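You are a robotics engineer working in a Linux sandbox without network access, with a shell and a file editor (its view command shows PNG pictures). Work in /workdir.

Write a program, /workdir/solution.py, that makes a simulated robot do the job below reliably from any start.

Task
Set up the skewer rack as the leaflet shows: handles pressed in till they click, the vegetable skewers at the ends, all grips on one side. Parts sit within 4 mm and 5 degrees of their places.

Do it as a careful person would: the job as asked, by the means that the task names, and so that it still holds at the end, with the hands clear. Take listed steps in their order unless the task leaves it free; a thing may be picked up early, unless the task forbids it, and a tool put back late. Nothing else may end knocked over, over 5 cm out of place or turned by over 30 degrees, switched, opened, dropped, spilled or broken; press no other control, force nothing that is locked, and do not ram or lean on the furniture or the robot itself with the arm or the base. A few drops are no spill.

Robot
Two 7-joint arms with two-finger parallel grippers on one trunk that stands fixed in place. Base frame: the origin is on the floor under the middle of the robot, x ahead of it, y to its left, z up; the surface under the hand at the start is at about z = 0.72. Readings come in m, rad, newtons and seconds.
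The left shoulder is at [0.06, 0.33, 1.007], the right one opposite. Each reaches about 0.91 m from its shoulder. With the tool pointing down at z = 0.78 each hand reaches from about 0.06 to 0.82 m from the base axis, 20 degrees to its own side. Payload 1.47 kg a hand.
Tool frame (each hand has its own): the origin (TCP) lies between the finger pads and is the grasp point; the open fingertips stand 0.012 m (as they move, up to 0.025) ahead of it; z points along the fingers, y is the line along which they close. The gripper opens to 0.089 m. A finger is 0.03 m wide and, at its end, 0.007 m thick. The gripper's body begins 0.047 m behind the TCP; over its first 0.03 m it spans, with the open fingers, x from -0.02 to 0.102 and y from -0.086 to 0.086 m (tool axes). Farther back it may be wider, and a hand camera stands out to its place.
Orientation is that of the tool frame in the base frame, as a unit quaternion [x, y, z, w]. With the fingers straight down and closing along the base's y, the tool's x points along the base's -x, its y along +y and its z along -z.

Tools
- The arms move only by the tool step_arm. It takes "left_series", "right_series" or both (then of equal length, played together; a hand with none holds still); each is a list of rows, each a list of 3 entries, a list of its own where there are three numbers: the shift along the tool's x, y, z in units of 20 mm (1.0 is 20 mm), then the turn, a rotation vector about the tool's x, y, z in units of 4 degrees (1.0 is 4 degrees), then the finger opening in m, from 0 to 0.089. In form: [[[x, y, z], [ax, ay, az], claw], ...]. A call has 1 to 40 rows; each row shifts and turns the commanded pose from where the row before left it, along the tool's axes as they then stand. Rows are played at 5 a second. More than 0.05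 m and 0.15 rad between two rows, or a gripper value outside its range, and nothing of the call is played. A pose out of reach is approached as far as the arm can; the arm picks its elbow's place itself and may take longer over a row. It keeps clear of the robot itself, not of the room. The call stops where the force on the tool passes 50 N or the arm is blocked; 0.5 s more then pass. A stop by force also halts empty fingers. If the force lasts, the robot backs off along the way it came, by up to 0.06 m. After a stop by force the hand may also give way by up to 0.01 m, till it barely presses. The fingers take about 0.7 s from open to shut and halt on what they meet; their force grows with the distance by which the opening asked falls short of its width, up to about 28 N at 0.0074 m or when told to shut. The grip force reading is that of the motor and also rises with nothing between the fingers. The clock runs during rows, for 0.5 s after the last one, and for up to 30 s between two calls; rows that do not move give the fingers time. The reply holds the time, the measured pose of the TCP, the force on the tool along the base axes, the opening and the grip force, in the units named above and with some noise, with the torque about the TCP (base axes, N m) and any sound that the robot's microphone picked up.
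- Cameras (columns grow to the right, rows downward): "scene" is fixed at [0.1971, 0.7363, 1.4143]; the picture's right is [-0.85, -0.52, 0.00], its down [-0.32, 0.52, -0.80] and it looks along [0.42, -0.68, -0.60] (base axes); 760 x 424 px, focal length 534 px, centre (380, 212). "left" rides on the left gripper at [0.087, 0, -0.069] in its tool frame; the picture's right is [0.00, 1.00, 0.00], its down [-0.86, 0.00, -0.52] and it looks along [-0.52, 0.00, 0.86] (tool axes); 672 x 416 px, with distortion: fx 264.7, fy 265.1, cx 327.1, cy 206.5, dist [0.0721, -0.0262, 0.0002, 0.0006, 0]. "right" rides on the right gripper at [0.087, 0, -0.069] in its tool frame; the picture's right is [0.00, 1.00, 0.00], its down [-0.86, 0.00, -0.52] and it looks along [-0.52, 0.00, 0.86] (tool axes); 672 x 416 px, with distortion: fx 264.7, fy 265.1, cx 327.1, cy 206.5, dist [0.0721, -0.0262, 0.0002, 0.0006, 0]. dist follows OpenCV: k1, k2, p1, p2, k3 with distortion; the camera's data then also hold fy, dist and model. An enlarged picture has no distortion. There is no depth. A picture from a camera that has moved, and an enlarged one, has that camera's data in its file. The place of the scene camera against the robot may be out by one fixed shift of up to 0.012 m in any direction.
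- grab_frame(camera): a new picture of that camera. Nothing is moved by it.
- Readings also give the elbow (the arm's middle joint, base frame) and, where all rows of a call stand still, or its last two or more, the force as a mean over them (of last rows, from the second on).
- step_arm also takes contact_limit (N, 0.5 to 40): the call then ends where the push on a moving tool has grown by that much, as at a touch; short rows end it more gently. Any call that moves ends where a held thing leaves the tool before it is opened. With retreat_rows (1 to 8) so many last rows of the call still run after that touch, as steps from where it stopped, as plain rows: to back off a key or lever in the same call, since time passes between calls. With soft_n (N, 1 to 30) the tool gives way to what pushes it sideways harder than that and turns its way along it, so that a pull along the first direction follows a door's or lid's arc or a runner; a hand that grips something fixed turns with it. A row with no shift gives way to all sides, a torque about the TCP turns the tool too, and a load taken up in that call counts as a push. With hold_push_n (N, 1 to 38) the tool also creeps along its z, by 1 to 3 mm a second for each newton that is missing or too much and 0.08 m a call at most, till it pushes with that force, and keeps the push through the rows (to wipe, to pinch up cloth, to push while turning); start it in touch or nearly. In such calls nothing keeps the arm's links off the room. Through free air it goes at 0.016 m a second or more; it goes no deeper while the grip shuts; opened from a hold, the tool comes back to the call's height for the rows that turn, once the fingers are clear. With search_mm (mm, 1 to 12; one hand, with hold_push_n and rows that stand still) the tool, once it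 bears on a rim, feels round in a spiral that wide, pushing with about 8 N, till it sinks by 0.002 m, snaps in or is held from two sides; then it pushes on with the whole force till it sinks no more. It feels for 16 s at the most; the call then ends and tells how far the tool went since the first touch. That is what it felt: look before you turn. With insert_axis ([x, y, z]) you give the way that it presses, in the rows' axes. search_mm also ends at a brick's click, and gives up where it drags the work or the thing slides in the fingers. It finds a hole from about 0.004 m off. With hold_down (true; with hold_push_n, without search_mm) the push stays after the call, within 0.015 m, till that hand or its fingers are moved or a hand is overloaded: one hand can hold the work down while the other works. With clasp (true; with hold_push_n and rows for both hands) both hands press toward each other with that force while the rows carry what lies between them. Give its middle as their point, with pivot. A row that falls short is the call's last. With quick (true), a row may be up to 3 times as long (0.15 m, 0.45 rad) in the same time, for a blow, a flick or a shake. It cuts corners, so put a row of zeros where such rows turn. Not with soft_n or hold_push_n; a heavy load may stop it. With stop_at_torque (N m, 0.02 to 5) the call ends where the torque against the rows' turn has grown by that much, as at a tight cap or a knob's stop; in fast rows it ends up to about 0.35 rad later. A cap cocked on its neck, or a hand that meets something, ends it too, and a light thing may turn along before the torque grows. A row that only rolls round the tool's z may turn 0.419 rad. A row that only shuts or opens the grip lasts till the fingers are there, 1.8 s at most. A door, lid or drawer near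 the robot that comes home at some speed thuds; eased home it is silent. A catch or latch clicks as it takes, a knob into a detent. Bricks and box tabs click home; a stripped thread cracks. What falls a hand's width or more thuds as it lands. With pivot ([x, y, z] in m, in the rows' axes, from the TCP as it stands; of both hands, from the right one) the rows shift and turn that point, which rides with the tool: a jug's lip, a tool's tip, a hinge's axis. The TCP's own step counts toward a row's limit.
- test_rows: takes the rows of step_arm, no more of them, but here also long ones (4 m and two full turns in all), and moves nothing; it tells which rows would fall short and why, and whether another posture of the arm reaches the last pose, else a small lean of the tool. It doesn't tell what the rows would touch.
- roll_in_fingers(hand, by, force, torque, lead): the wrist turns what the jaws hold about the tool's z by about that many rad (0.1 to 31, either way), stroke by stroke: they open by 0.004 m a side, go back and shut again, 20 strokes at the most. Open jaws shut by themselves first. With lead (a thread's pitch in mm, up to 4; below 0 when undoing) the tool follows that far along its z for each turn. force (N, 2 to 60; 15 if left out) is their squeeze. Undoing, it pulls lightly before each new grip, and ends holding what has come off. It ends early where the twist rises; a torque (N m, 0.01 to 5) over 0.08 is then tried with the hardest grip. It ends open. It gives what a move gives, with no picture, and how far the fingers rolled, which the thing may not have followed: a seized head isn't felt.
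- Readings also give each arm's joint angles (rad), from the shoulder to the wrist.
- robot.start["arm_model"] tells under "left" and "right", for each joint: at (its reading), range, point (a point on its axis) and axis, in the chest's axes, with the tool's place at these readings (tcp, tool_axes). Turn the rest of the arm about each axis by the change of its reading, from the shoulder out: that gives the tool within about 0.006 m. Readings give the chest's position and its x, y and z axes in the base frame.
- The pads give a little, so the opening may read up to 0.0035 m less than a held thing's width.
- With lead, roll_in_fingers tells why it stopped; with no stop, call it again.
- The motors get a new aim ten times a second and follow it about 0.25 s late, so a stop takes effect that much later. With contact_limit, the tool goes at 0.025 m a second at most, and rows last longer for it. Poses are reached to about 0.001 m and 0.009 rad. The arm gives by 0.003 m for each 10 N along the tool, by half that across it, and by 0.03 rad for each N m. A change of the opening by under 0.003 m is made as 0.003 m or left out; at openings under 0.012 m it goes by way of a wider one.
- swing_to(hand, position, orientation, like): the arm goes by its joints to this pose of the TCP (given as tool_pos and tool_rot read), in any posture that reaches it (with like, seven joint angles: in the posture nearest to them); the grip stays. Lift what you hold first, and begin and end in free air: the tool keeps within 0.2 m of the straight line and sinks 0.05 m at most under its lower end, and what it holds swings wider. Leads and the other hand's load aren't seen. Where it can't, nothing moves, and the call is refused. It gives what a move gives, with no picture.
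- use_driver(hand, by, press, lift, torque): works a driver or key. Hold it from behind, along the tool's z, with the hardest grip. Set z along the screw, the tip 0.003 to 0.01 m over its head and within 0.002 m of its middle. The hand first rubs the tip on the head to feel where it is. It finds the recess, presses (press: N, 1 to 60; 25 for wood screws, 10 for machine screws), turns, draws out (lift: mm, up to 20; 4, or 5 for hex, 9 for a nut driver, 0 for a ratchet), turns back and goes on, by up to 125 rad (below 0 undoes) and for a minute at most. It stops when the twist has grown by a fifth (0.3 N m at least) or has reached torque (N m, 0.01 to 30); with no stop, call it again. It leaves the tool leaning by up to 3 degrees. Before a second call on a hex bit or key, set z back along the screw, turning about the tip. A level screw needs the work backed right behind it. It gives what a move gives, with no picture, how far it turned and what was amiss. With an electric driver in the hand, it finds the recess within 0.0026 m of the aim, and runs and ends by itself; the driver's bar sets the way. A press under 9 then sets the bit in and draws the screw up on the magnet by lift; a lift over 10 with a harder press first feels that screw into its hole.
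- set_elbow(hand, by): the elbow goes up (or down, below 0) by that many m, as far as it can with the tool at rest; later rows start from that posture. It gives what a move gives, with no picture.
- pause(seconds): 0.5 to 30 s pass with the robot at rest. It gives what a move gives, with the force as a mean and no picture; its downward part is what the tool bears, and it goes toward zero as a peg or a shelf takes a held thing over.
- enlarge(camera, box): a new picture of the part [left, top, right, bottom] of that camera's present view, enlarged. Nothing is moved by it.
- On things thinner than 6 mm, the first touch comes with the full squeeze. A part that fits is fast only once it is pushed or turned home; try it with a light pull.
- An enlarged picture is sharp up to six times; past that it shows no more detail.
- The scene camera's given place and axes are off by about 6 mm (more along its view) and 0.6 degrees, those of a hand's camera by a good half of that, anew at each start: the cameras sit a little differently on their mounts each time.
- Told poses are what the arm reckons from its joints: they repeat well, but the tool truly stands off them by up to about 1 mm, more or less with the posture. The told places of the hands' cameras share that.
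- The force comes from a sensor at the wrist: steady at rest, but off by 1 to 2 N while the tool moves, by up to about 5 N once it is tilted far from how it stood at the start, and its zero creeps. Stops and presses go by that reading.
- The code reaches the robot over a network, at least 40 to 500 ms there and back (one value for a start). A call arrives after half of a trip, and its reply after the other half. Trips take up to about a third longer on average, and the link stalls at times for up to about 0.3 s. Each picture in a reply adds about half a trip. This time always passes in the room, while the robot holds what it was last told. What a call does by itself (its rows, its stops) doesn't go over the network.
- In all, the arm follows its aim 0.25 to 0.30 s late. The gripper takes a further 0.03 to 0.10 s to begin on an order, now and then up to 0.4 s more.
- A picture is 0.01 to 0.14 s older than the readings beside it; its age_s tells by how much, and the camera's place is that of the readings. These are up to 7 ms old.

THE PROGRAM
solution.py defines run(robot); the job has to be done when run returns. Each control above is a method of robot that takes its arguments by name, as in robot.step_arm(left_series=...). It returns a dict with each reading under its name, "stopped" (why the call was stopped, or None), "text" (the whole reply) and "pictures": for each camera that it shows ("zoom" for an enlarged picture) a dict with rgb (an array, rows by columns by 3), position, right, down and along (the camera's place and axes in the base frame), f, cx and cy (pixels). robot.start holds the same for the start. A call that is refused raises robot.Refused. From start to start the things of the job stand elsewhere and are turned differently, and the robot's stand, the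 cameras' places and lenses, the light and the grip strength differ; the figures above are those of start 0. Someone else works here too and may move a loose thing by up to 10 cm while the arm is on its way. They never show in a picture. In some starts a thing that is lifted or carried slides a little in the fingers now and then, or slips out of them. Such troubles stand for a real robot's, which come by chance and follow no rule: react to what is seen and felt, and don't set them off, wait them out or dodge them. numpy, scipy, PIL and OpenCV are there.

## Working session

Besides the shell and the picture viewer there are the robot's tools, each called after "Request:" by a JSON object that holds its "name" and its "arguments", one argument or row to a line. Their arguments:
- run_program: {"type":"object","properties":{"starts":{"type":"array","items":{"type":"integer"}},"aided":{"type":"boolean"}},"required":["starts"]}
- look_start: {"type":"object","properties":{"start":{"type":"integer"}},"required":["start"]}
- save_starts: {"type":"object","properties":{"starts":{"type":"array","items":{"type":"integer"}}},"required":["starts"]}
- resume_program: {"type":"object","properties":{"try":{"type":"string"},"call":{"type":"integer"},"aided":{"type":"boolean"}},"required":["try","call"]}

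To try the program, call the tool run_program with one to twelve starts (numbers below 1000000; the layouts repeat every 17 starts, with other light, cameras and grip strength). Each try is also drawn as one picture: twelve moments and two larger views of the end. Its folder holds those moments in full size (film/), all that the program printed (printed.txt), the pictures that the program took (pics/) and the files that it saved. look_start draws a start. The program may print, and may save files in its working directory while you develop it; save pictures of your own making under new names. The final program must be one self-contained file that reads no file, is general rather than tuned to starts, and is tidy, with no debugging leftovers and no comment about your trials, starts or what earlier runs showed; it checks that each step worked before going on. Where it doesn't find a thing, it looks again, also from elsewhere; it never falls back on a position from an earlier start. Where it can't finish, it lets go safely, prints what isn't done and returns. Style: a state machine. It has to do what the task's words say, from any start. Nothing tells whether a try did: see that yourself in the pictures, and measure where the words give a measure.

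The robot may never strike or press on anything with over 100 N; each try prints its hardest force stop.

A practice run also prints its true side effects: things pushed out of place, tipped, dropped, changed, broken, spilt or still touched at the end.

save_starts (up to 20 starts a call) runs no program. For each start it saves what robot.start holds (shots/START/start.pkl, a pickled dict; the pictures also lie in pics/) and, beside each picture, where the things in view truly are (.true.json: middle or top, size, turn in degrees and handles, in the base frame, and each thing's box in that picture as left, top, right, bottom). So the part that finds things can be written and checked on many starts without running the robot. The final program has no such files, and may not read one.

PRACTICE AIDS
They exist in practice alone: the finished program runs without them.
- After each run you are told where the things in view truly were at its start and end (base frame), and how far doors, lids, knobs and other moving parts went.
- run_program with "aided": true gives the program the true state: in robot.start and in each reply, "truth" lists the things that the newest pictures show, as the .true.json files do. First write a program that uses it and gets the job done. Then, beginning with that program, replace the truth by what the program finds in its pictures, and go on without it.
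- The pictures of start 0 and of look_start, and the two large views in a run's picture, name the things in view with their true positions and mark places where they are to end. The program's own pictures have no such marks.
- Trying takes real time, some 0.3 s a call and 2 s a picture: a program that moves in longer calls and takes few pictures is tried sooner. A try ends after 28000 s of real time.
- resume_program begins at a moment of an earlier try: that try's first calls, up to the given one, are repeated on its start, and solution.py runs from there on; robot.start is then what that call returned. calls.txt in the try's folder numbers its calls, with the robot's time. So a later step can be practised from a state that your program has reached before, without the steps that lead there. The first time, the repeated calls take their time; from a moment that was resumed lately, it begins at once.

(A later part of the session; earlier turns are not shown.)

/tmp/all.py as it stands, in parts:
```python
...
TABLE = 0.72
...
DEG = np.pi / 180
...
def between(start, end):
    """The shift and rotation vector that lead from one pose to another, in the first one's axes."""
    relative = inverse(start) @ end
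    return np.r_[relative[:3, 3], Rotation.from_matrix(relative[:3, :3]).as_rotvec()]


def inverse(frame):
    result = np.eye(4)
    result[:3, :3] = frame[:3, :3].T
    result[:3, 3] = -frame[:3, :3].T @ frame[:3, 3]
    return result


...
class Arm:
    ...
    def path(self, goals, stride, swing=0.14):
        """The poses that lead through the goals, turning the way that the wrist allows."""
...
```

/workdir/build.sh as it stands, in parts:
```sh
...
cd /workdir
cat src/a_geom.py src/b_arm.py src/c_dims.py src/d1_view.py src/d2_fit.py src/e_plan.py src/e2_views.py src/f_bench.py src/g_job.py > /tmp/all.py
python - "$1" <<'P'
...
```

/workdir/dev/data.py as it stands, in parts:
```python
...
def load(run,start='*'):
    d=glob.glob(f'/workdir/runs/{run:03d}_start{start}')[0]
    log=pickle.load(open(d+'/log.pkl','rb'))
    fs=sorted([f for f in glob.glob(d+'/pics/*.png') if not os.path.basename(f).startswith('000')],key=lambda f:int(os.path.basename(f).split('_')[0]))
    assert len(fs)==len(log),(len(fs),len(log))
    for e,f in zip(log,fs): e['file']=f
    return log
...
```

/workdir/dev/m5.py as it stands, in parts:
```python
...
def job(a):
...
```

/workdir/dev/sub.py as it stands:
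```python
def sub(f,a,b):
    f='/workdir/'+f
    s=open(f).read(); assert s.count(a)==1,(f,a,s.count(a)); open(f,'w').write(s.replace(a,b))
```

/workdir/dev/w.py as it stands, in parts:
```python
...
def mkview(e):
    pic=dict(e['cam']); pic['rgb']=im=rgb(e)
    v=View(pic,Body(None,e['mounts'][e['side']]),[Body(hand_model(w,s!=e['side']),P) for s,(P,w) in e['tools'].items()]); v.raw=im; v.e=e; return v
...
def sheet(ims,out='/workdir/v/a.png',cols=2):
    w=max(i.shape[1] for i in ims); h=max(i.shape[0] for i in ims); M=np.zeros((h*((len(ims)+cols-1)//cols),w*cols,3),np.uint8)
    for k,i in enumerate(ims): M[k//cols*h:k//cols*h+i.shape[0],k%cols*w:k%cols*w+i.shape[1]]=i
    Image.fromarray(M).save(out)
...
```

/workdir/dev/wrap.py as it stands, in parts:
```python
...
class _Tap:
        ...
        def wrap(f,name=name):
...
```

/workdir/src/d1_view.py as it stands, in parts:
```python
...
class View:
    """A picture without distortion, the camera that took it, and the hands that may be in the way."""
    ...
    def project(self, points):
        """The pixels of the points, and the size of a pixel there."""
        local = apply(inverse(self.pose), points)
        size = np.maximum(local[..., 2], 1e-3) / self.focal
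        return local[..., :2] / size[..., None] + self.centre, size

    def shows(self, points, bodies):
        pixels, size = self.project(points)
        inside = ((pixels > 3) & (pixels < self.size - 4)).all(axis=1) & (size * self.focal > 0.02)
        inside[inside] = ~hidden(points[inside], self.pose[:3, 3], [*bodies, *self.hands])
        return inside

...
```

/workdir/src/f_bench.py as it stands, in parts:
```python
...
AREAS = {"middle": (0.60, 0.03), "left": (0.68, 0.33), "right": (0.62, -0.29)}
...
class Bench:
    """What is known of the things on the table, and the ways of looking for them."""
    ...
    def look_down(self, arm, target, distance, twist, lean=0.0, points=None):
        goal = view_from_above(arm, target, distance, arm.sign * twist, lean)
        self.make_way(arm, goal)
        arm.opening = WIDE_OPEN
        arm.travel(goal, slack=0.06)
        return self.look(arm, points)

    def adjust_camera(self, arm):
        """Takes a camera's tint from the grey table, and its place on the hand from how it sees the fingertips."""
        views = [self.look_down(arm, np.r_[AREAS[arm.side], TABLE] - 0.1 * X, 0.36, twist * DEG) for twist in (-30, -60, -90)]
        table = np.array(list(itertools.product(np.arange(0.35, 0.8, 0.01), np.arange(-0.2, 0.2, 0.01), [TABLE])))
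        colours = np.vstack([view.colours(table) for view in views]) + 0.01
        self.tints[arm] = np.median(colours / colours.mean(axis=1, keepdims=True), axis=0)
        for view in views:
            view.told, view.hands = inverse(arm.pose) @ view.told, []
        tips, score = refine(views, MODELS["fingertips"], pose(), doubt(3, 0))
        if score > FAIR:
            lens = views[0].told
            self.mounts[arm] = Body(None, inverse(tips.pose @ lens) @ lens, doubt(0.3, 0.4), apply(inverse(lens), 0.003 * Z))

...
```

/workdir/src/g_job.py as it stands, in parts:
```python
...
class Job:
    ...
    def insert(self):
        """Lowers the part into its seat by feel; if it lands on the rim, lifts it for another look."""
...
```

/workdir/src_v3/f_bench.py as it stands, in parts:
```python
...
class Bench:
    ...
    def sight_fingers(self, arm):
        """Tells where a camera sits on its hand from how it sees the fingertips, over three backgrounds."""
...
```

```bash
cd /workdir; cat src/g_job.py; cat dev/wrap.py
```

```text
# -------------------------------------------------------------------------------------- the job

@dataclass(frozen=True)
class Handling:
    name: str
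    opening: float       # of the fingers on their way to the part
    release: float       # of the fingers as they let it go
    thickness: float     # what they read while they hold it
    pinch: float         # how far ahead of the TCP they hold it
    mouth: float         # its height over the seat as it meets the rim
    entered: float       # its height over the seat once it is surely past the rim
    lowest: float        # how low the fingers can take it
    slide: np.ndarray    # how far it may lie off in the fingers
    play: np.ndarray     # how far it may sit off its seat

    def is_between(self, arm):
        """Whether the shut fingers read as they do with the part between them."""
        return abs(arm.width - self.thickness) < max(0.0018, 0.25 * self.thickness)


HANDLING = {
    "pan": Handling("drip pan", 0.024, 0.016, 0.003, 0.014, 0.016, 0.011, 0.005,
                    doubt((3, 0.5, 3), (5, 3, 0.7)), doubt(3.7, (3.5, 2.5, 4))),
    "rail": Handling("rail", 0.024, 0.020, 0.003, 0.010, 0.014, 0.008, -0.003,
                     doubt((3, 0.3, 3), (0.7, 3, 0.3)), doubt(3.7, (7, 2.5, 2))),
    "handle": Handling("handle", 0.038, 0.036, 0.0155, 0.006, 0.013, 0.007, -0.003,
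                       doubt((2.5, 0.3, 2), (4, 3, 0.7)), doubt(3.7, 5)),
    **{kind: Handling(f"{kind} skewer", 0.028, 0.026, 0.0107, 0.016, 0.011, 0.008, -0.003,
                      doubt((3, 0.3, 2), (2, 3, 0.7)), doubt((3, 3.7, 5), (20, 3.5, 3))) for kind in SKEWERS}}
FLAT_HANDLING = {"rail": replace(HANDLING["rail"], opening=0.076, release=0.076, thickness=0.059, pinch=0.015),
                 "handle": replace(HANDLING["handle"], opening=0.024, release=0.024, thickness=0.005, pinch=0.018)}
TIPPED = pose(roll=28 * DEG)    # a skewer that has fallen is let go like this, so that its blade tips flat
HOVER = 0.011            # above the rim, while the cameras measure
EASY_REACH = 0.752       # from the left shoulder to the far handle, seen from above
LONGEST_PULL = 0.044     # on the base
SIDEWAYS_GIVE = 0.00022  # how far to yield for each newton
HEAVIEST = 4.6           # newtons; no part weighs more
PATIENCE = 8             # setbacks for one step of the leaflet


class Job:
    """The state machine. Each state is a method that returns the next one.

    After calibrate, survey and make_room, each part goes through choose, approach, grasp, lift,
    carry, align, insert, press (handles only), let_go and check. A last survey inspects the skewers before
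    finish. A setback leads to recover; too many lead to give_up. A part that has fallen goes through
    seek and reach instead of approach, and through hand_over if it lay on its side.
    """

    def __init__(self, robot):
        self.bench, self.refusal = Bench(robot), robot.Refused
        self.steps = []                 # the kinds and seats of the leaflet, in its order
        self.part = self.worker = self.hold = self.seat = None
        self.relay = None               # where the other hand takes the part over, and its hold
        self.held = None                # the pose of the part in the tool's frame, while it is held
        self.misses = []                # the tool's poses at which the part could not be taken
        self.tare = np.zeros(3)
        self.last_seen = None           # where a part got lost
        self.surveyed = False           # whether the rack has been surveyed since it was last touched
        self.setbacks = collections.Counter()
        self.approaches = self.insertions = 0

    def run(self):
        state = self.calibrate
        while state is not None:
            try:
                state = state()
            except (Setback, self.refusal) as trouble:
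                state = self.set_back(f"{state.__name__}: {trouble}")

    def set_back(self, reason):
        print(reason)
        self.setbacks[len(self.todo)] += 1
        return self.recover if self.setbacks[len(self.todo)] <= PATIENCE else self.give_up

    @property
    def todo(self):
        filled = [part.seat for part in self.bench.parts]
        return [(kind, seats) for kind, seats in self.steps if not any(seat is each for seat in seats for each in filled)]

    @property
    def handling(self):
        return (FLAT_HANDLING if self.relay else HANDLING)[self.part.kind]

    def place(self, seat):
        """The pose in which the part is to be let go in a seat."""
        return self.bench.base @ seat @ (TIPPED if self.part.fallen and self.part.kind in SKEWERS else pose())

    def aim(self, height=0.0):
        """The tool's pose that has the held part so high over its seat."""
        return raised(self.place(self.seat) @ inverse(self.held), height)

    def take(self, held):
        """Notes how the part lies in the fingers, or that they are empty."""
        self.held = held
        self.worker.cargo = [] if held is None else apply(held, self.part.model.corners)

    def is_holding(self):
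        return self.held is not None and self.handling.is_between(self.worker)

    def keep_hold(self):
        if not self.is_holding():
            raise Setback(f"the {self.handling.name} has left the fingers")

    def sits(self, kind, seat, body):
        """Whether a fitted body shows a part in its seat."""
        return np.all(abs(between(self.bench.base @ seat, body.pose)) < HANDLING[kind].play)

    def calibrate(self):
        for arm in self.bench.arms:
            self.bench.sight_fingers(arm)
        return self.survey

    def survey(self):
        """Measures the base's pose, and whether the skewers and the latest part sit in their seats."""
        bench = self.bench
        if not bench.calibrated:
            arms = bench.arms
        elif self.held is not None:
            arms = [self.worker.other]
        else:
            arms = [bench.right if not self.todo or self.todo[0][0] in SKEWERS else bench.left]
        views = bench.survey(arms)
        self.surveyed = True
        for part in [part for part in bench.parts if part.seat is not None and (part.kind in SKEWERS or part is self.part)]:
            others = [Body(bench.model("base", part), bench.base)]
            body, score = refine(views, part.model, bench.base @ part.seat, 0.8 * HANDLING[part.kind].play, others)
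            if score < FAINT or not self.sits(part.kind, part.seat, body):
                part.seat, part.pose, part.fallen = None, body.pose, True
                return self.set_back(f"survey: the {HANDLING[part.kind].name} is not in its seat")
        if self.held is not None:
            return self.carry
        return self.choose if self.steps else self.make_room

    def make_room(self):
        """Lays out the steps, and draws the base a little closer if its far end is beyond easy reach."""
        bench, arm = self.bench, self.bench.left
        ends = apply(bench.base, [(-HOLE[0], 0, 0), (HOLE[0], 0, 0)])
        excess = np.linalg.norm((ends - arm.shoulder)[:, :2], axis=1).max() - EASY_REACH
        if excess < 0:
            self.steps = leaflet_steps(bench.base, *bench.arms)
            return self.choose
        self.worker, self.surveyed = arm, False
        way = unit((arm.shoulder * (1, 0.45, 1) - bench.base[:3, 3]) * (1, 1, 0))
        hold = bench.base @ min(base_holds(), key=lambda hold: effort(arm, bench.base @ hold)
                                + 3 * abs(np.cross(unit(bench.base[:3, :3] @ hold[:3, 3] * (1, 1, 0)), way)[2]))
        bench.make_way(arm, hold)
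        arm.opening = 0.055
        arm.travel(raised(hold, 0.04))
        if bench.base_has_moved(bench.look(arm)):
            raise Setback("the base is not where it was")
        if arm.feel(hold, 4) and arm.pose[2, 3] > hold[2, 3] + 0.004:
            raise Setback("the fingers met something above the base")
        arm.grip(0)
        self.steps = leaflet_steps(bench.base, *bench.arms)
        arm.nudge(way * min(excess + 0.025, LONGEST_PULL), stride=0.006)
        arm.grip(0.055)
        arm.rise(0.11)
        return self.survey

    def choose(self):
        """Picks the next part, and looks for it if its place is not known."""
        bench, todo = self.bench, self.todo
        if not todo:
            return self.finish if self.surveyed else self.survey
        if bench.holder is None:
            bench.move_holder(bench.locate("holder"))
        kind = todo[0][0]
        spare = [part for part in bench.parts if part.kind == kind and part.seat is None]
        if not spare:
            spare = [Part(kind, frame) for frame in bench.search(kind, sum(wanted == kind for wanted, _ in todo))]
            spare = spare or [Part(kind, pose(*AREAS[FIRST_LOOK[kind]], TABLE), fallen=True)]
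            bench.parts += spare
        if self.part not in spare:
            self.part = min(spare, key=lambda part: (not part.fallen, length(part.pose[:2, 3] - bench.base[:2, 3])))
        self.relay, self.approaches = None, 0
        return self.seek if self.part.fallen else self.approach

    def plan(self):
        """Settles which arm takes the part, how it holds it and which way round it is seated."""
        bench, part, seats, plans = self.bench, self.part, self.todo[0][1], []
        ways, opening, places = holds(part.kind, part.fallen), HANDLING[part.kind].opening, [*map(self.place, seats)]
        around = np.vstack([apply(body.pose, body.model.filling()) for body in bench.fixtures(part) + bench.loose(part)])
        beside_seat = np.vstack([around[:0]] + [body.points() for body in bench.rack()])
        for arm in sorted(bench.arms, key=lambda arm: length(part.pose[:3, 3] - arm.shoulder)):
            if arm.sign * part.pose[1, 3] < -FAR_SIDE:
                continue
            plans.append((*best_plan(arm, ways, opening, part.pose, places, around, beside_seat, self.misses), arm, None))
            if not part.fallen and np.isfinite(plans[-1][0]):
                break
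            if part.fallen and part.kind in FLAT_HANDLING:
                flat = FLAT_HANDLING[part.kind]
                cost, hold, meeting = best_plan(arm, flat_holds(part.kind), flat.opening, part.pose, meeting_places(arm),
                                                around, around[:0], self.misses)
                if np.isfinite(cost):
                    giver = apply(meeting @ hold, hand_model(flat.thickness, with_camera=True).filling(0.004))
                    further, second, place = best_plan(arm.other, ways, opening, meeting, places, giver, beside_seat)
                    plans.append((cost + further + 3, hold, place, arm, (meeting, second)))
        cost, self.hold, place, self.worker, self.relay = min(plans, key=lambda plan: plan[0])
        if not np.isfinite(cost):
            raise Setback(f"no arm can take the {self.handling.name} to its seat")
        self.seat = next(seat for seat, each in zip(seats, places) if each is place)

    def seek(self):
        """Looks for a part that has fallen: where it got lost, and then all over the table."""
        bench, part, seats = self.bench, self.part, self.todo[0][1]
        first = apply(part.pose, part.model.middle) if self.last_seen is None else self.last_seen
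        for place in [first, *sorted(AREAS.values(), key=lambda area: length(area - first[:2]))]:
            body = bench.find_fallen(part, place, seats[0])
            if body is not None:
                part.pose, self.last_seen = body.pose, None
                if part.kind != "handle":
                    part.seat = next((seat for seat in seats if self.sits(part.kind, seat, body)), None)
                return self.reach if part.seat is None else self.survey
        raise Setback(f"the {self.handling.name} is nowhere to be seen")

    def reach(self):
        """Comes down slowly over a part that has fallen."""
        self.plan()
        worker, goal = self.worker, self.part.pose @ self.hold
        self.bench.make_way(worker, goal)
        worker.opening = self.handling.opening
        worker.travel(raised(lead_in(goal), 0.06), slack=0.04)
        if worker.feel(lead_in(goal), 4):
            self.misses.append(goal)
            raise Setback(f"the hand met something above the {self.handling.name}")
        return self.grasp

    def approach(self):
        """Comes down over the part and looks at it from two heights; begins anew if it has been moved."""
        bench, part, views = self.bench, self.part, []
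        self.approaches += 1
        if self.approaches > 4:
            raise Setback(f"the views of the {self.handling.name} do not agree")
        self.plan()
        bench.make_way(self.worker, part.pose @ self.hold)
        self.worker.opening = self.handling.opening
        self.worker.travel(raised(part.pose @ self.hold, 0.11), slack=0.04)
        for height in (0.11, 0.04):
            if views:
                self.worker.go(raised(part.pose @ self.hold, height))
            views.append(bench.look(self.worker, None if height > 0.1 else apply(part.pose, part.model.corners)))
            earlier = part.pose
            bench.track_part(views[-1], part)
            if gap(part.model, earlier, part.pose) > (0.02 if height > 0.1 else 0.008):
                return self.approach
        body = Body(part.model, part.pose, RESTING if part.slot is None else IN_SLOT)
        level = footprint(part.pose) @ LYING[part.kind]
        if gap(part.model, level, part.pose) < 0.004:
            body = Body(part.model, level, doubt((4, 4, 0.4), (0.2, 0.2, 2)))
        fit(views, [body], bench.fixtures(part))
        part.pose = body.pose
        return self.grasp

    def close_on(self, arm, frame, hold, handling):
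        """Feels the way to a hold on a part and shuts the fingers; gives the part's pose in the tool's frame."""
        goal = frame @ hold
        arm.go(lead_in(goal))
        if arm.feel(goal, 4):
            if arm.pose[2, 3] > goal[2, 3] + 0.004:
                raise Setback(f"the fingers met something above the {handling.name}")
            arm.nudge(0.0015 * UP)
        arm.grip(0)
        if not handling.is_between(arm):
            raise Setback(f"the fingers missed the {handling.name}")
        return shifted(inverse(hold), -between(goal, arm.pose)[:3] * (1, 0, 1))

    def grasp(self):
        self.misses.append(self.part.pose @ self.hold)
        self.tare, self.surveyed = self.worker.force, False
        self.take(self.close_on(self.worker, self.part.pose, self.hold, self.handling))
        return self.lift

    def lift(self):
        """Lifts the part a little, and sets it down again if something else comes along."""
        worker, start = self.worker, self.worker.pose
        self.part.slot = None
        worker.go(raised(start, 0.03), stride=0.015)
        if -self.push()[2] > HEAVIEST:
            worker.go(start, stride=0.005)
            worker.grip(self.handling.release)
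            raise Setback(f"something hangs on the {self.handling.name}")
< truncated lines 283-347 >
....025 * np.vstack([np.eye(3), -np.eye(3)])])
        side, top = views = [bench.look(self.worker.other, margin), bench.look(self.worker, margin)]
        side.slip.spread, top.slip.spread = 3 * POSTURE_DOUBT, 1.5 * POSTURE_DOUBT
        rack, base = Body(bench.model("base", self.part), bench.base, SURVEYED), Body(MODELS["base"], bench.base)
        home_in([side], rack, [part])
        if not self.surveyed and (gap(base.model, rack.pose, base.pose) > 0.008 or support([side], rack, [part]) < FAINT):
            raise Setback("the base is not where it was")
        side.shift(rack.pose, base.pose)
        fit(views, [base], [part, *others], (0.002, 0.001), [side.slip, top.slip])
        home_in(views, part, [base, *others])
        fit(views, [base, part], others, (0.0015, 0.001, 0.001), [side.slip, top.slip])
        return support(views, part, [base, *others])

    def align(self):
        """Measures how the part lies in the fingers and brings it right over its seat."""
        worker, handling, model = self.worker, self.handling, self.part.model
        for _ in range(4):
            worker.grip(0)
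            self.keep_hold()
            part = Body(model, worker.pose @ self.held, handling.slide, apply(inverse(self.held), handling.pinch * Z))
            if self.measure(part) < TRACE:
                raise Setback(f"the {handling.name} does not show in the fingers")
            self.take(inverse(worker.pose) @ part.pose)
            goal = self.aim(handling.mouth + HOVER)
            if gap(model, part.pose, goal @ self.held) < 0.005:
                return self.insert
            worker.go(goal)
        raise Setback(f"the {handling.name} does not come to rest over its seat")

    def height(self):
        return self.worker.pose[2, 3] - self.aim()[2, 3]

    def push(self):
        return self.worker.force - self.tare

    def sink(self, depth):
        """Goes down a little, yielding to what pushes sideways; gives the move."""
        offset = np.r_[np.clip(self.push()[:2] * SIDEWAYS_GIVE, -0.002, 0.002), -depth]
        self.worker.nudge(offset)
        return offset

    def insert(self):
        """Lowers the part into its seat by feel; if it lands on the rim, lifts it for another look."""
        worker, handling = self.worker, self.handling
        side_step = 0.0012 * np.array([(0, 0, 0), (0, 0, 0), (0, 1, 0), (0, -1, 0), (1, 0, 0), (-1, 0, 0)])[self.insertions % 6]
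        offset = (self.bench.base @ self.seat)[:3, :3] @ side_step
        start = shifted(self.aim(handling.mouth + 0.004), offset)
        worker.go(start)
        worker.settle(start, apply(self.held, self.part.model.corners[::2]))
        self.tare, worker.clicked, self.surveyed = worker.force, False, False
        worker.feel(shifted(self.aim(handling.lowest), offset), 2.5, stride=0.002)
        for _ in range(7):
            if self.height() < handling.lowest + 0.006 or self.push()[2] > 6:
                break
            self.sink(0.003)
        self.keep_hold()
        if self.height() < handling.entered:
            return self.press if self.part.kind == "handle" else self.let_go
        self.insertions += 1
        worker.go(raised(worker.pose, 0.008), self.aim(handling.mouth + HOVER), stride=0.008)
        if self.insertions % 3 == 0:
            raise Setback(f"the {handling.name} does not enter its seat")
        return self.align

    def press(self):
        """Presses the handle down till it clicks."""
        for _ in range(3):
            moves = []
            while not self.worker.clicked and self.push()[2] < 41 and len(moves) < 18:
                moves.append(self.sink(0.0035 if self.push()[2] < 35 else 0.002))
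            if moves:
                self.worker.nudge(-0.85 * np.sum(moves, axis=0), stride=0.008)
            if self.worker.clicked:
                return self.let_go
        raise Setback("the handle does not click")

    def let_go(self):
        """Opens the fingers and leaves. The click has told that a handle sits, but the base may have shifted."""
        self.worker.grip(self.handling.release)
        self.take(None)
        self.part.seat = self.seat
        if self.part.kind == "handle":
            self.part = None
        self.worker.rise(0.11)
        return self.survey if self.part is None else self.check

    def check(self):
        """Looks whether the part sits in its seat."""
        body = Body(self.part.model, self.bench.base @ self.seat, 0.8 * self.handling.play)
        if self.measure(body) < FAINT or not self.sits(self.part.kind, self.seat, body):
            raise Setback(f"the {self.handling.name} does not seem to sit in its seat")
        self.part = None
        return self.choose

    def recover(self):
        """Keeps a part that is still held, or else clears the hand; then takes stock of the rack."""
        worker = self.worker
        if self.held is not None and not self.is_holding():
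            self.part.fallen, self.last_seen = True, apply(worker.pose @ self.held, self.part.model.middle)
            self.take(None)
        if self.held is None and worker is not None and worker.pose[2, 3] < CLEAR_HEIGHT + 0.06:
            worker.grip(worker.opening or min(worker.width + 0.016, WIDE_OPEN))
            worker.rise(0.11)
        return self.survey

    def give_up(self):
        """Sets a part that is still held down where it came from, or else right below the hand."""
        worker = self.worker
        for go_back in (True, False):
            try:
                if self.is_holding():
                    if go_back:
                        self.bench.make_way(worker, self.part.pose)
                        worker.travel(raised(self.part.pose @ inverse(self.held), 0.03), stride=0.03)
                    worker.feel(raised(worker.pose, TABLE - worker.pose[2, 3]), 5)
                    worker.grip(self.handling.release)
                    self.take(None)
                    worker.rise(0.11)
            except (Setback, self.refusal) as trouble:
                print(f"give_up: {trouble}")
        return self.finish

    def finish(self):
        for arm in self.bench.arms:
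            try:
                self.bench.park(arm)
            except (Setback, self.refusal) as trouble:
                print(f"finish: {trouble}")
        missing = [HANDLING[kind].name for kind, _ in self.todo] if self.steps else ["all parts"]
        print("Not in place: " + ", ".join(missing) if missing else "The skewer rack is set up.")
        return None


def run(robot):
    Job(robot).run()


# ---- development wrapper
import pickle, time, traceback, sys, contextlib, os
cv2.setNumThreads(1)
np.set_printoptions(precision=1, suppress=True, linewidth=220)
_NAMES={'base':'rack base','pan':'drip pan','rail':'notched rail','handle':'rack handle','lamb':'lamb skewer','vegetable':'vegetable skewer','holder':'rail holder'}
_C={'base':[0,0,.011],'pan':[0,0,.013],'rail':[0,0,.03],'handle':[0,0,.038],'lamb':[.091,0,0],'vegetable':[.091,0,0],'holder':[0,0,.01]}
class _Tap:
    def __init__(s,r): s._r=r; s.start=r.start; s.Refused=r.Refused; s.calls=[]; s.t=0; s.truth=[]; s.rep=None
    def __getattr__(s,n):
        def f(**k):
            rep=getattr(s._r,n)(**k); s.rep=rep; s.t=rep.get('t',s.t); s.calls.append((n,k,{a:b for a,b in rep.items() if a not in('pictures','truth')}))
            if rep.get('heard') and rep['heard']!='snap': print('      heard',rep['heard'],'t',s.t)
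            if rep.get('stopped') and 'as was asked' not in rep['stopped']: print('      STOPPED',rep['stopped'],'t',s.t,'call',len(s.calls),[rep[a+'_tool_pos'] for a in('left','right') if a+'_series' in k])
            return rep
        return f
def _off(tap,kind,P,truth=None):
    c=[(length(apply(P,_C[kind])-t['centre']),i,t) for i,t in enumerate(tap.truth if truth is None else truth) if _NAMES[kind] in t['name']]
    if not c: return 'no truth'
    t=min(c)[2]; y=t['yaw']*DEG+(np.pi/2 if kind in('handle','lamb','vegetable') else 0)
    return 'err %s yaw %.1f tilt %.1f/%s'%((apply(P,_C[kind])-t['centre'])@P[:3,:3]*1e3,np.degrees(near_angle(2*(heading(P)-y))/2),np.degrees(np.arccos(min(1,P[2,2]))),t['tilt'])
def _judge(tap,job):
    if 'truth' not in tap.start or job.bench.base is None: return
    seen={}
    for arm in job.bench.arms:
        try: job.bench.look_down(arm,job.bench.base[:3,3],0.36,0.0); seen.update({(t['name'],tuple(t['centre'])):t for t in tap.truth})
        except Exception as e: print('judge',e)
        job.bench.park(arm)
    T=list(seen.values()); b=[t for t in T if 'rack base' in t['name']][0]; y=heading(job.bench.base); yt=y+near_angle(2*(b['yaw']*DEG-y))/2
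    B=pose(*b['centre'][:2],TABLE,np.clip(y,yt-0.5*DEG,yt+0.5*DEG)); out=[]; ok=True
    for kind,seats in job.steps:
        P=B@seats[0]; c=[(length(apply(P,_C[kind])-t['centre']),i,t) for i,t in enumerate(T) if _NAMES[kind] in t['name']]
        if not c: out.append(kind[0]+'?'); ok=False; continue
        d,_,t=min(c); a=np.degrees(near_angle(2*(t['yaw']*DEG+(np.pi/2 if kind in('handle','lamb','vegetable') else 0)-heading(P)))/2)
        ok&=d<0.004 and np.hypot(a,t['tilt'])<5
        out.append('%s%.1f'%(kind[0],d*1e3 if kind not in SKEWERS else np.copysign(d*1e3,(t['centre']-apply(P,_C[kind]))@P[:3,0]))+('/%.0f/%d'%(a,t['tilt']) if abs(a)>1.6 or t['tilt']>1 else ''))
    print('JUDGE','ok' if ok else 'BAD',' '.join(out))
def run(robot):
    g=globals(); tap=_Tap(robot); log=tap.log=[]; scores=[]
    look0=Bench.look; refine0=refine; measure0=Job.measure; track0=Bench.track; search0=Bench.search; survey0=Bench.survey; sits0=Job.sits
    def look(self,arm,points=None):
        v=look0(self,arm,points); rep=tap.rep; tap.truth=rep.get('truth',[]); P=job.part
        log.append(dict(tag=job.now,side=arm.side,cam={k:x for k,x in rep['pictures']['zoom'].items() if k!='rgb'},tools={a.side:(a.pose.copy(),a.width) for a in self.arms},truth=tap.truth,base=self.base,holder=self.holder,
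            mounts={a.side:m.pose for a,m in self.mounts.items()},parts=[(p.kind,p.pose,p.slot,p.seat) for p in self.parts],kind=P and P.kind,part=P and P.pose,held=job.held,seat=job.seat,last_seen=job.last_seen,worker=job.worker and job.worker.side,t=tap.t,call=len(tap.calls)))
        return v
    recover0=Job.recover
    def recover1(self):
        if self.held is not None and not self.is_holding() and 'truth' in robot.start:
            tap.pause(seconds=1.0); seen={}
            for cam in ('left','right','scene'):
                rep=tap.grab_frame(camera=cam); log.append(dict(tag='drop',side=cam,cam={k:x for k,x in rep['pictures'][cam].items() if k!='rgb'},truth=rep['truth'],tools={a.side:(a.pose.copy(),a.width) for a in self.bench.arms}))
                for t in rep['truth']:
                    if _NAMES[self.part.kind] in t['name']: seen[tuple(t['centre'])]=t
            print('    DROP',self.part.kind,'from',np.round(self.part.pose[:3,3],3).tolist(),'tool',self.worker.pose[:3,3].round(3).tolist(),[(t['centre'],t['yaw'],t['tilt']) for t in seen.values()])
        return recover0(self)
    Job.recover=recover1
    def refine1(*a,**k): r=refine0(*a,**k); scores.append(round(float(r[1]),2)); return r
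    def track(self,view,kind,*a,**k):
        scores.clear(); P=track0(self,view,kind,*a,**k); print('    #%d track'%(len(log)-1),kind,scores,'NONE' if P is None else _off(tap,kind,P)); return P
    def search(self,kind,*a,**k):
        scores.clear()
        try: r=search0(self,kind,*a,**k)
        except Setback: print('    #%d search'%(len(log)-1),kind,scores,'NONE'); raise
        print('    #%d search'%(len(log)-1),kind,scores,[_off(tap,kind,P) for P in r] or 'NONE'); return r
    fingers0=Bench.sight_fingers
    def fingers(self,arm):
        scores.clear(); fingers0(self,arm); print('    fingers',arm.side,scores,between(np.eye(4),self.mounts[arm].pose)[:3]*1e3)
    Bench.sight_fingers=fingers
    def survey(self,arms):
        v=survey0(self,arms); print('    surveyed',_off(tap,'base',self.base),'slips',[round(length(x.slip.departure()/POSTURE_DOUBT),1) for x in v],'sup %.2f'%support(v,Body(MODELS['base'],self.base),self.rack())); return v
    likeliest0=likeliest
    def likeliest1(*a):
        t0=time.process_time(); b,s=likeliest0(*a); k=job.part.kind; print('    #%d likeliest %.2f'%(len(log)-3,s),_off(tap,k,b.pose,sum((e['truth'] for e in log[-3:]),[])),'cpu %.0f'%time.process_time()); log[-1]['found']=b.pose; return b,s
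    g['likeliest']=likeliest1
    def sits(self,kind,seat,body):
        r=sits0(self,kind,seat,body)
        if self.now=='survey': print('    sits',kind,r,scores[-1:],between(self.bench.base@seat,body.pose)*np.r_[[1e3]*3,[1/DEG]*3],_off(tap,kind,body.pose))
        return r
    def measure(self,part):
        s=measure0(self,part); tr=log[-1]['truth']+log[-2]['truth']
        print('    #%d measure %.2f moved'%(len(log)-2,s),part.departure()*np.r_[[1e3]*3,[1/DEG]*3],_off(tap,self.part.kind,part.pose,tr),'| base',_off(tap,'base',self.bench.base,tr)[:30]); return s
    Bench.look=look; g['refine']=refine1; Job.measure=measure; Bench.track=track; Bench.search=search; Bench.survey=survey; Job.sits=sits
    for name in 'seek reach hand_over calibrate choose survey make_room approach grasp lift carry align insert press let_go check recover give_up finish'.split()+[n for n in g.get('_MORE',[])]:
        def wrap(f,name=name):
            def state(self):
                self.now=name
                if name not in('choose','align','let_go','check','carry','lift'): print('%s%s t=%.0f call %d'%('' if name in('approach','seek','survey','make_room','finish','recover','give_up') else '  ',name,tap.t,len(tap.calls)),self.part.kind if name in('approach','seek') else '')
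                r=f(self); w=self.worker
                if name=='approach' and r.__name__=='grasp': print('    ',w.side,'hold pitch/roll',np.degrees(np.arcsin(self.hold[:2,2])),_off(tap,self.part.kind,self.part.pose))
                if name=='reach': print('    ',w.side,'relay',bool(self.relay),'hold',self.hold[:3,3]*1e3,self.hold[:3,2],'tilt %.0f'%np.degrees(np.arccos(-w.pose[2,2])))
                if name in('grasp','hand_over'): print('     width',w.width)
                if name=='carry' and r.__name__=='survey': print('carry: base moved?')
                if name in('insert','press'): print('     height %.1f'%(self.height()*1e3),'push',self.push(),'->',r.__name__)
                return r
            state.__name__=name; return state
        setattr(Job,name,wrap(getattr(Job,name)))
    with open('out.txt','w',buffering=1) as fh, contextlib.redirect_stdout(fh):
        job=Job(tap); job.now='start'
        try:
            if '_inject' in g: _inject(job,tap)
            job.run(); job.now='judge'; _judge(tap,job)
        except Exception: traceback.print_exc(file=sys.stdout); print('CRASH',tap.calls[-1][2].get('text','')[:300])
        print('cpu %.0f'%time.process_time())
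    pickle.dump(log,open('log.pkl','wb')); pickle.dump(tap.calls,open('calls.pkl','wb'))
```

```bash
cd /workdir; sed -n 272,352p src/g_job.py; cat dev/w.py dev/sub.py dev/odd.py dev/mkdrop.sh
```

```text
        return self.lift

    def lift(self):
        """Lifts the part a little, and sets it down again if something else comes along."""
        worker, start = self.worker, self.worker.pose
        self.part.slot = None
        worker.go(raised(start, 0.03), stride=0.015)
        if -self.push()[2] > HEAVIEST:
            worker.go(start, stride=0.005)
            worker.grip(self.handling.release)
            raise Setback(f"something hangs on the {self.handling.name}")
        self.misses, self.insertions = [], 0
        if self.part.fallen:
            self.bench.park(worker)
        return self.carry

    def hand_over(self):
        """Holds the part out, and has the other hand take it the way that it can be seated."""
        bench, part, giver, taker = self.bench, self.part, self.worker, self.worker.other
        (meeting, hold), handling = self.relay, HANDLING[part.kind]
        bench.park(taker)
        giver.travel(meeting @ inverse(self.held), stride=0.03)
        taker.opening, views = handling.opening, []
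        try:
            for back in (0.11, 0.05):
                taker.go(giver.pose @ self.held @ hold @ pose(z=-back))
                self.keep_hold()
                views += [bench.look(arm, apply(giver.pose, giver.cargo)) for arm in (giver, taker)]
                pinch = apply(inverse(self.held), self.handling.pinch * Z)
                body = refine(views, part.model, giver.pose @ self.held, doubt(2.5, 5), pivot=pinch)[0]
                self.take(inverse(giver.pose) @ body.pose)
            held = self.close_on(taker, body.pose, hold, handling)
        except Setback:
            taker.grip(handling.opening)
            taker.go(taker.pose @ pose(z=-0.06), slack=0.04)
            raise
        giver.grip(self.handling.release)
        self.take(None)
        self.worker, self.relay, part.pose = taker, None, footprint(part.pose)
        self.take(held)
        giver.go(giver.pose @ pose(z=-0.08), stride=0.02, slack=0.04)
        bench.park(giver)
        bench.park(taker)
        return self.carry

    def post_watcher(self):
        """Brings the free hand to where its camera sees the seat from the side."""
        watcher, place = self.worker.other, self.bench.base @ self.seat
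        watcher.opening = WIDE_OPEN
        target = np.r_[apply(place, self.part.model.corners).mean(axis=0)[:2], TABLE + 0.045]
        for post in side_views(watcher, self.aim(), target, place[:3, 0])[:12]:
            if watcher.can_go(*watcher.route(post)):
                return watcher.travel(post, slack=0.04)
        raise Setback(f"the {watcher.side} arm finds no place to watch from")

    def carry(self):
        """Takes the part over the rack and, if the base is still there, down to its seat."""
        bench, worker, part = self.bench, self.worker, self.part
        if self.relay:
            return self.hand_over
        self.post_watcher()
        self.keep_hold()
        worker.go(*worker.route(self.aim())[:-1], stride=0.03, slack=0.04)
        self.keep_hold()
        view = bench.look(worker.other, apply(bench.base, bench.model("base").corners))
        if not self.surveyed and bench.base_has_moved(view, [Body(part.model, worker.pose @ self.held)]):
            return self.survey
        if worker.feel(self.aim(self.handling.mouth + HOVER), 3):
            worker.go(raised(worker.pose, HOVER))
        return self.align

    def measure(self, part):
        """Fits a part near its seat to new pictures from both hands, and gives its support."""
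        bench, others = self.bench, self.bench.rack(without=self.part)
        corners = np.vstack([part.corners(), apply(bench.base @ self.seat, part.model.corners)])
        margin = np.vstack([corners + offset for offset in 0.025 * np.vstack([np.eye(3), -np.eye(3)])])
        side, top = views = [bench.look(self.worker.other, margin), bench.look(self.worker, margin)]
        side.slip.spread, top.slip.spread = 3 * POSTURE_DOUBT, 1.5 * POSTURE_DOUBT
        rack, base = Body(bench.model("base", self.part), bench.base, SURVEYED), Body(MODELS["base"], bench.base)
        home_in([side], rack, [part])
        if not self.surveyed and (gap(base.model, rack.pose, base.pose) > 0.008 or support([side], rack, [part]) < FAINT):
# helpers for logs of the state machine
import sys,glob,os,pickle,types; sys.path.insert(0,'/workdir/dev')
from data import *
for f in sorted(glob.glob('/workdir/src/*.py')): exec(compile(open(f).read(),f,'exec'))
cv2.setNumThreads(1)
np.set_printoptions(precision=1,suppress=True,linewidth=200)
MM=np.r_[[1e3]*3,[1/DEG]*3]
NAMES={'base':'rack base','pan':'drip pan','rail':'notched rail','handle':'rack handle','lamb':'lamb skewer','vegetable':'vegetable skewer','holder':'rail holder'}
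CEN={'base':[0,0,.011],'pan':[0,0,.013],'rail':[0,0,.03],'handle':[0,0,.038],'lamb':[.091,0,0],'vegetable':[.091,0,0],'holder':[0,0,.01]}
def tnear(truth,kind,P):
    c=[(length(apply(P,CEN[kind])-t['centre']),i,t) for i,t in enumerate(truth) if NAMES[kind] in t['name']]
    if not c: return None
    t=min(c)[2]; y=t['yaw']*DEG+(np.pi/2 if kind in('handle','lamb','vegetable') else 0); y=heading(P)+near_angle(2*(y-heading(P)))/2
    return pose(*t['centre'],y)@pose(*-np.array(CEN[kind]))
def off(truth,kind,P):
    T=tnear(truth,kind,P)
    return None if T is None else np.r_[(apply(P,CEN[kind])-apply(T,CEN[kind]))@T[:3,:3],between(T,P)[3:]]*MM
def mkview(e):
    pic=dict(e['cam']); pic['rgb']=im=rgb(e)
    v=View(pic,Body(None,e['mounts'][e['side']]),[Body(hand_model(w,s!=e['side']),P) for s,(P,w) in e['tools'].items()]); v.raw=im; v.e=e; return v
_st=pickle.load(open('/workdir/shots/0/start.pkl','rb'))
def mkbench(e):
    b=Bench(types.SimpleNamespace(start=_st)); b.base,b.holder=e['base'],e['holder']; b.parts=[Part(*p) for p in e['parts']]
    for a in b.arms: a.pose,a.width=e['tools'][a.side]
    return b
def draw(v,bodies,others=(),S=1.5,crop=None):
    im=cv2.resize(v.raw,None,fx=S,fy=S,interpolation=cv2.INTER_CUBIC).copy()
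    for b in bodies:
        P,N,C,_=v.outline(b); ok=v.shows(P,list(bodies)+list(others))
        uv=(v.project(P)[0]+0.5)*S-0.5
        for p,c in zip(uv[ok],C[ok]): cv2.circle(im,tuple(np.round(p*8).astype(int)),9,[(255,255,0),(0,255,255),(0,255,0)][c],-1,cv2.LINE_AA,3)
    if crop is not None:
        uv=v.project(crop)[0]*S; lo=np.clip(uv.min(0)-25,0,None).astype(int); hi=(uv.max(0)+25).astype(int); im=im[lo[1]:hi[1],lo[0]:hi[0]]
    return im
def sheet(ims,out='/workdir/v/a.png',cols=2):
    w=max(i.shape[1] for i in ims); h=max(i.shape[0] for i in ims); M=np.zeros((h*((len(ims)+cols-1)//cols),w*cols,3),np.uint8)
    for k,i in enumerate(ims): M[k//cols*h:k//cols*h+i.shape[0],k%cols*w:k%cols*w+i.shape[1]]=i
    Image.fromarray(M).save(out)
def calls(run,s): return pickle.load(open(f'/workdir/runs/{run:03d}_start{s}/calls.pkl','rb'))
def sub(f,a,b):
    f='/workdir/'+f
    s=open(f).read(); assert s.count(a)==1,(f,a,s.count(a)); open(f,'w').write(s.replace(a,b))
import sys,glob,re
run=int(sys.argv[1]); starts=sys.argv[2:] or ['*']
for s in starts:
  for d in sorted(glob.glob(f'/workdir/runs/{run:03d}_start{s}'),key=lambda d:int(d.split('start')[1])):
    L=open(d+'/out.txt').read().split('\n'); print('==',d.split('_')[-1]); kind=''; prev=''; last=None
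    for l in L:
        if l.startswith('approach t'):
            again=prev.startswith('    #') and 'track' in prev; kind=l.split()[-1]
            if again: print('   re-approach',kind,prev.strip()[:120])
        elif re.match(r'\w+: |Not in|CRASH|Trace|  File|\w+Error|JUDGE',l) or any(w in l for w in('heard','STOPPED','DROP','NONE','-> align',' False ')):
            if l!=last: print('  ',kind,l.strip()[:230]); last=l
        elif 'measure' in l:
            m=re.search(r'measure ([\d.-]+) moved \[(.*?)\] (?:err \[(.*?)\] yaw ([\d.-]+))?',l); mv=[float(x) for x in m[2].split()]; er=[float(x) for x in (m[3] or '0').split()]
            if float(m[1])<0.42 or max(map(abs,er))>2.7 or max(map(abs,mv[:3]))>3.5 or (max(map(abs,mv[3:]))>(6 if kind in('pan','lamb','vegetable') else 4.5)): print('  ',kind,l.strip()[:140])
        prev=l
#!/bin/sh
cd /workdir; ./build.sh dev; sed "s/__DROPS__/$1/; s/__SEED__/$2/; s/__RANGE__/$3/; s/__STOP__/$4/g" dev/inj_drop.py >> solution.py; python -c "compile(open('solution.py').read(),'s','exec')"
```

```bash
cd /workdir; cat > /tmp/ed.py <<'E'
import sys; sys.path.insert(0,'/workdir/dev')
from sub import sub
sub('src/f_bench.py','''        views = [self.look_down(arm, np.r_[AREAS[arm.side], TABLE] - 0.1 * X, 0.36, twist * DEG) for twist in (-30, -60, -90)]
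        table = np.array(list(itertools.product(np.arange(0.35, 0.8, 0.01), np.arange(-0.2, 0.2, 0.01), [TABLE])))
        colours = np.vstack([view.colours(table) for view in views]) + 0.01
        self.tints[arm] = np.median(colours / colours.mean(axis=1, keepdims=True), axis=0)
        for view in views:
            view.told, view.hands = inverse(arm.pose) @ view.told, []
''','''        table = np.array(list(itertools.product(np.arange(0.35, 0.8, 0.01), np.arange(-0.2, 0.2, 0.01), [TABLE])))
        views, colours = [], np.zeros((0, 3))
        for twist in (-30, -60, -90):
            view = self.look_down(arm, np.r_[AREAS[arm.side], TABLE] - 0.1 * X, 0.36, twist * DEG)
            colours = np.vstack([colours, view.colours(table) + 0.01])
            view.told, view.hands = inverse(arm.pose) @ view.told, []
            views.append(view)
        self.tints[arm] = np.median(colours / colours.mean(axis=1, keepdims=True), axis=0)
''')
sub('src/g_job.py','self.bench.sight_fingers(arm)','self.bench.adjust_camera(arm)')
sub('dev/wrap.py','fingers0=Bench.sight_fingers','fingers0=Bench.adjust_camera')
sub('dev/wrap.py','Bench.sight_fingers=fingers','Bench.adjust_camera=fingers')
sub('dev/wrap.py',"between(np.eye(4),self.mounts[arm].pose)[:3]*1e3)","between(np.eye(4),self.mounts[arm].pose)[:3]*1e3,'tint',self.tints[arm]*100)")
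sub('dev/wrap.py',"log.append(dict(tag=job.now,side=arm.side,","log.append(dict(tag=job.now,side=arm.side,tint=self.tints[arm],")
sub('dev/w.py',"v=View(pic,Body","v=View(pic,e.get('tint',np.ones(3)) if tint is None else tint,Body")
sub('dev/w.py',"def mkview(e):","def mkview(e,tint=None):")
E
python /tmp/ed.py; cat dev/data.py | head -40; cat > /tmp/t.py <<'E'
import sys; sys.path.insert(0,'/workdir/dev')
from w import *
table = np.array(list(itertools.product(np.arange(0.35, 0.8, 0.01), np.arange(-0.2, 0.2, 0.01), [TABLE])))
for s in range(66,78):
    L=load(20,s); out=[]
    for side in ('left','right'):
        es=[e for e in L if e['tag']=='calibrate' and e['side']==side]
        c=np.vstack([mkview(e).colours(table)+0.01 for e in es]); r=c/c.mean(1,keepdims=True)
        out.append((len(c),np.median(r,0)*100,(np.percentile(r,75,0)-np.percentile(r,25,0))*100,np.median(c)*100))
    print(s,*out[0],'|',*out[1])
E
python /tmp/t.py
```

```text
import pickle,glob,re,os,numpy as np
from PIL import Image
def load(run,start='*'):
    d=glob.glob(f'/workdir/runs/{run:03d}_start{start}')[0]
    log=pickle.load(open(d+'/log.pkl','rb'))
    fs=sorted([f for f in glob.glob(d+'/pics/*.png') if not os.path.basename(f).startswith('000')],key=lambda f:int(os.path.basename(f).split('_')[0]))
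    assert len(fs)==len(log),(len(fs),len(log))
    for e,f in zip(log,fs): e['file']=f
    return log
def rgb(e): return np.array(Image.open(e['file']).convert('RGB'))
66 1140 [ 98.2 101.2 100.5] [1.4 0.5 1. ] 51.51769 | 1364 [ 97.7 100.8 101.4] [4.8 0.3 4.6] 48.643078
67 1136 [ 96.4  99.2 104.4] [2.9 0.9 2.4] 52.041317 | 1328 [ 95.6 100.8 103.5] [2.4 0.5 2.1] 48.668365
68 1139 [ 96.9 101.8 101.2] [0.8 0.4 0.7] 52.309967 | 1340 [ 95.8 102.6 101.5] [1.7 0.4 1.3] 55.22144
69 1135 [ 97.8 100.5 101.7] [30.9  1.1 30.9] 48.751003 | 1335 [ 95.2 100.9 103.7] [68.5 29.5 38.7] 49.62623
70 1129 [ 95.6 101.1 103.3] [84.6 36.7 48. ] 42.591106 | 1354 [ 96.5 101.1 102.4] [1.7 0.8 1.6] 37.982906
71 1139 [100.3  98.3 101.2] [82.8 35.9 46.8] 51.514423 | 1342 [ 98.1  99.7 102.1] [1.1 0.4 1.2] 40.909283
72 1134 [101.5 102.4  95.9] [85.3 38.9 46.3] 45.065887 | 1335 [ 95.7 103.  101.4] [ 8.7  0.6 13. ] 48.192833
73 1135 [102.7 101.9  95.7] [34.5  1.7 30.7] 63.1496 | 1364 [107.4 101.7  90. ] [8.8 0.8 9.5] 59.757053
74 1130 [ 96.5 101.5 101.9] [1.5 0.5 1.2] 52.30503 | 1361 [100.9 101.8  97.3] [6.3 0.5 6.3] 39.38352
75 1141 [128.5  93.1  78.5] [80.9 39.5 41.2] 43.461323 | 1375 [100.9  99.7  99.4] [3.8 0.4 4. ] 50.11928
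76 1142 [ 98.  102.1  99.7] [81.3 36.  45.4] 41.773212 | 1328 [106.1 101.3  92.5] [8.7 0.9 9. ] 26.25706
77 1135 [ 94.3 101.5 104.2] [1.3 0.6 1.2] 50.00921 | 1374 [ 97.3 101.3 101.3] [1.7 0.4 1.6] 45.52866
```

```bash
cd /workdir; cat > /tmp/t.py <<'E'
import sys; sys.path.insert(0,'/workdir/dev')
from w import *
table = np.array(list(itertools.product(np.arange(0.35, 0.8, 0.01), np.arange(-0.45, 0.45, 0.01), [TABLE])))
ims=[]
for s in range(66,78):
    L=load(20,s); out=[]
    for side in ('left','right'):
        es=[e for e in L if e['tag']=='calibrate' and e['side']==side]
        c=np.vstack([mkview(e).colours(table)+0.01 for e in es]); r=c/c.mean(1,keepdims=True); t=np.median(r,0)
        out.append((len(c),t*100,round(np.mean(np.abs(r-t).max(1)<0.06),2)))
        if s==75 and side=='left':
            for e in es[::2]+[[e for e in L if e['side']=='left' and e['tag']=='choose'][0]]:
                v=mkview(e,t); im=v.raw.copy()
                for p in v.project(table[v.shows(table,[])])[0]: im[int(p[1]),int(p[0])]=(0,255,0)
                ims+=[im,(v.rgb*255).astype(np.uint8)]
    print(s,*out[0],'|',*out[1])
sheet(ims)
E
python /tmp/t.py
```

```text
66 4440 [ 99.2 101.1 100. ] 0.74 | 4649 [ 99.1 100.9  99.9] 0.66
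67 4432 [ 98.5  99.2 102.5] 0.69 | 4601 [ 96.7 100.9 102.3] 0.64
68 4437 [ 98.1 101.6 100.3] 0.75 | 4619 [100.1 102.7  97.2] 0.74
69 4432 [ 97.5 100.6 101.9] 0.68 | 4614 [ 98.1 101.2 100.5] 0.74
70 4426 [ 97.8 101.3 101.2] 0.68 | 4635 [ 97.6 101.4 101.1] 0.67
71 4436 [104.4  98.3  97.5] 0.62 | 4619 [101.  100.   98.7] 0.62
72 4432 [102.5 102.5  95.5] 0.62 | 4610 [101.  103.1  95.7] 0.38
73 4432 [101.8 101.9  96.3] 0.7 | 4647 [109.5 101.8  88.7] 0.66
74 4426 [ 97.9 101.5 100.8] 0.71 | 4647 [107.7 101.8  90.4] 0.37
75 4437 [128.4  93.2  78.5] 0.63 | 4662 [102.   99.7  98.3] 0.75
76 4441 [101.4 102.   96.8] 0.7 | 4596 [113.6 101.   85.1] 0.3
77 4429 [ 95.1 101.4 103.6] 0.74 | 4658 [ 99.2 101.4  99.5] 0.7
```

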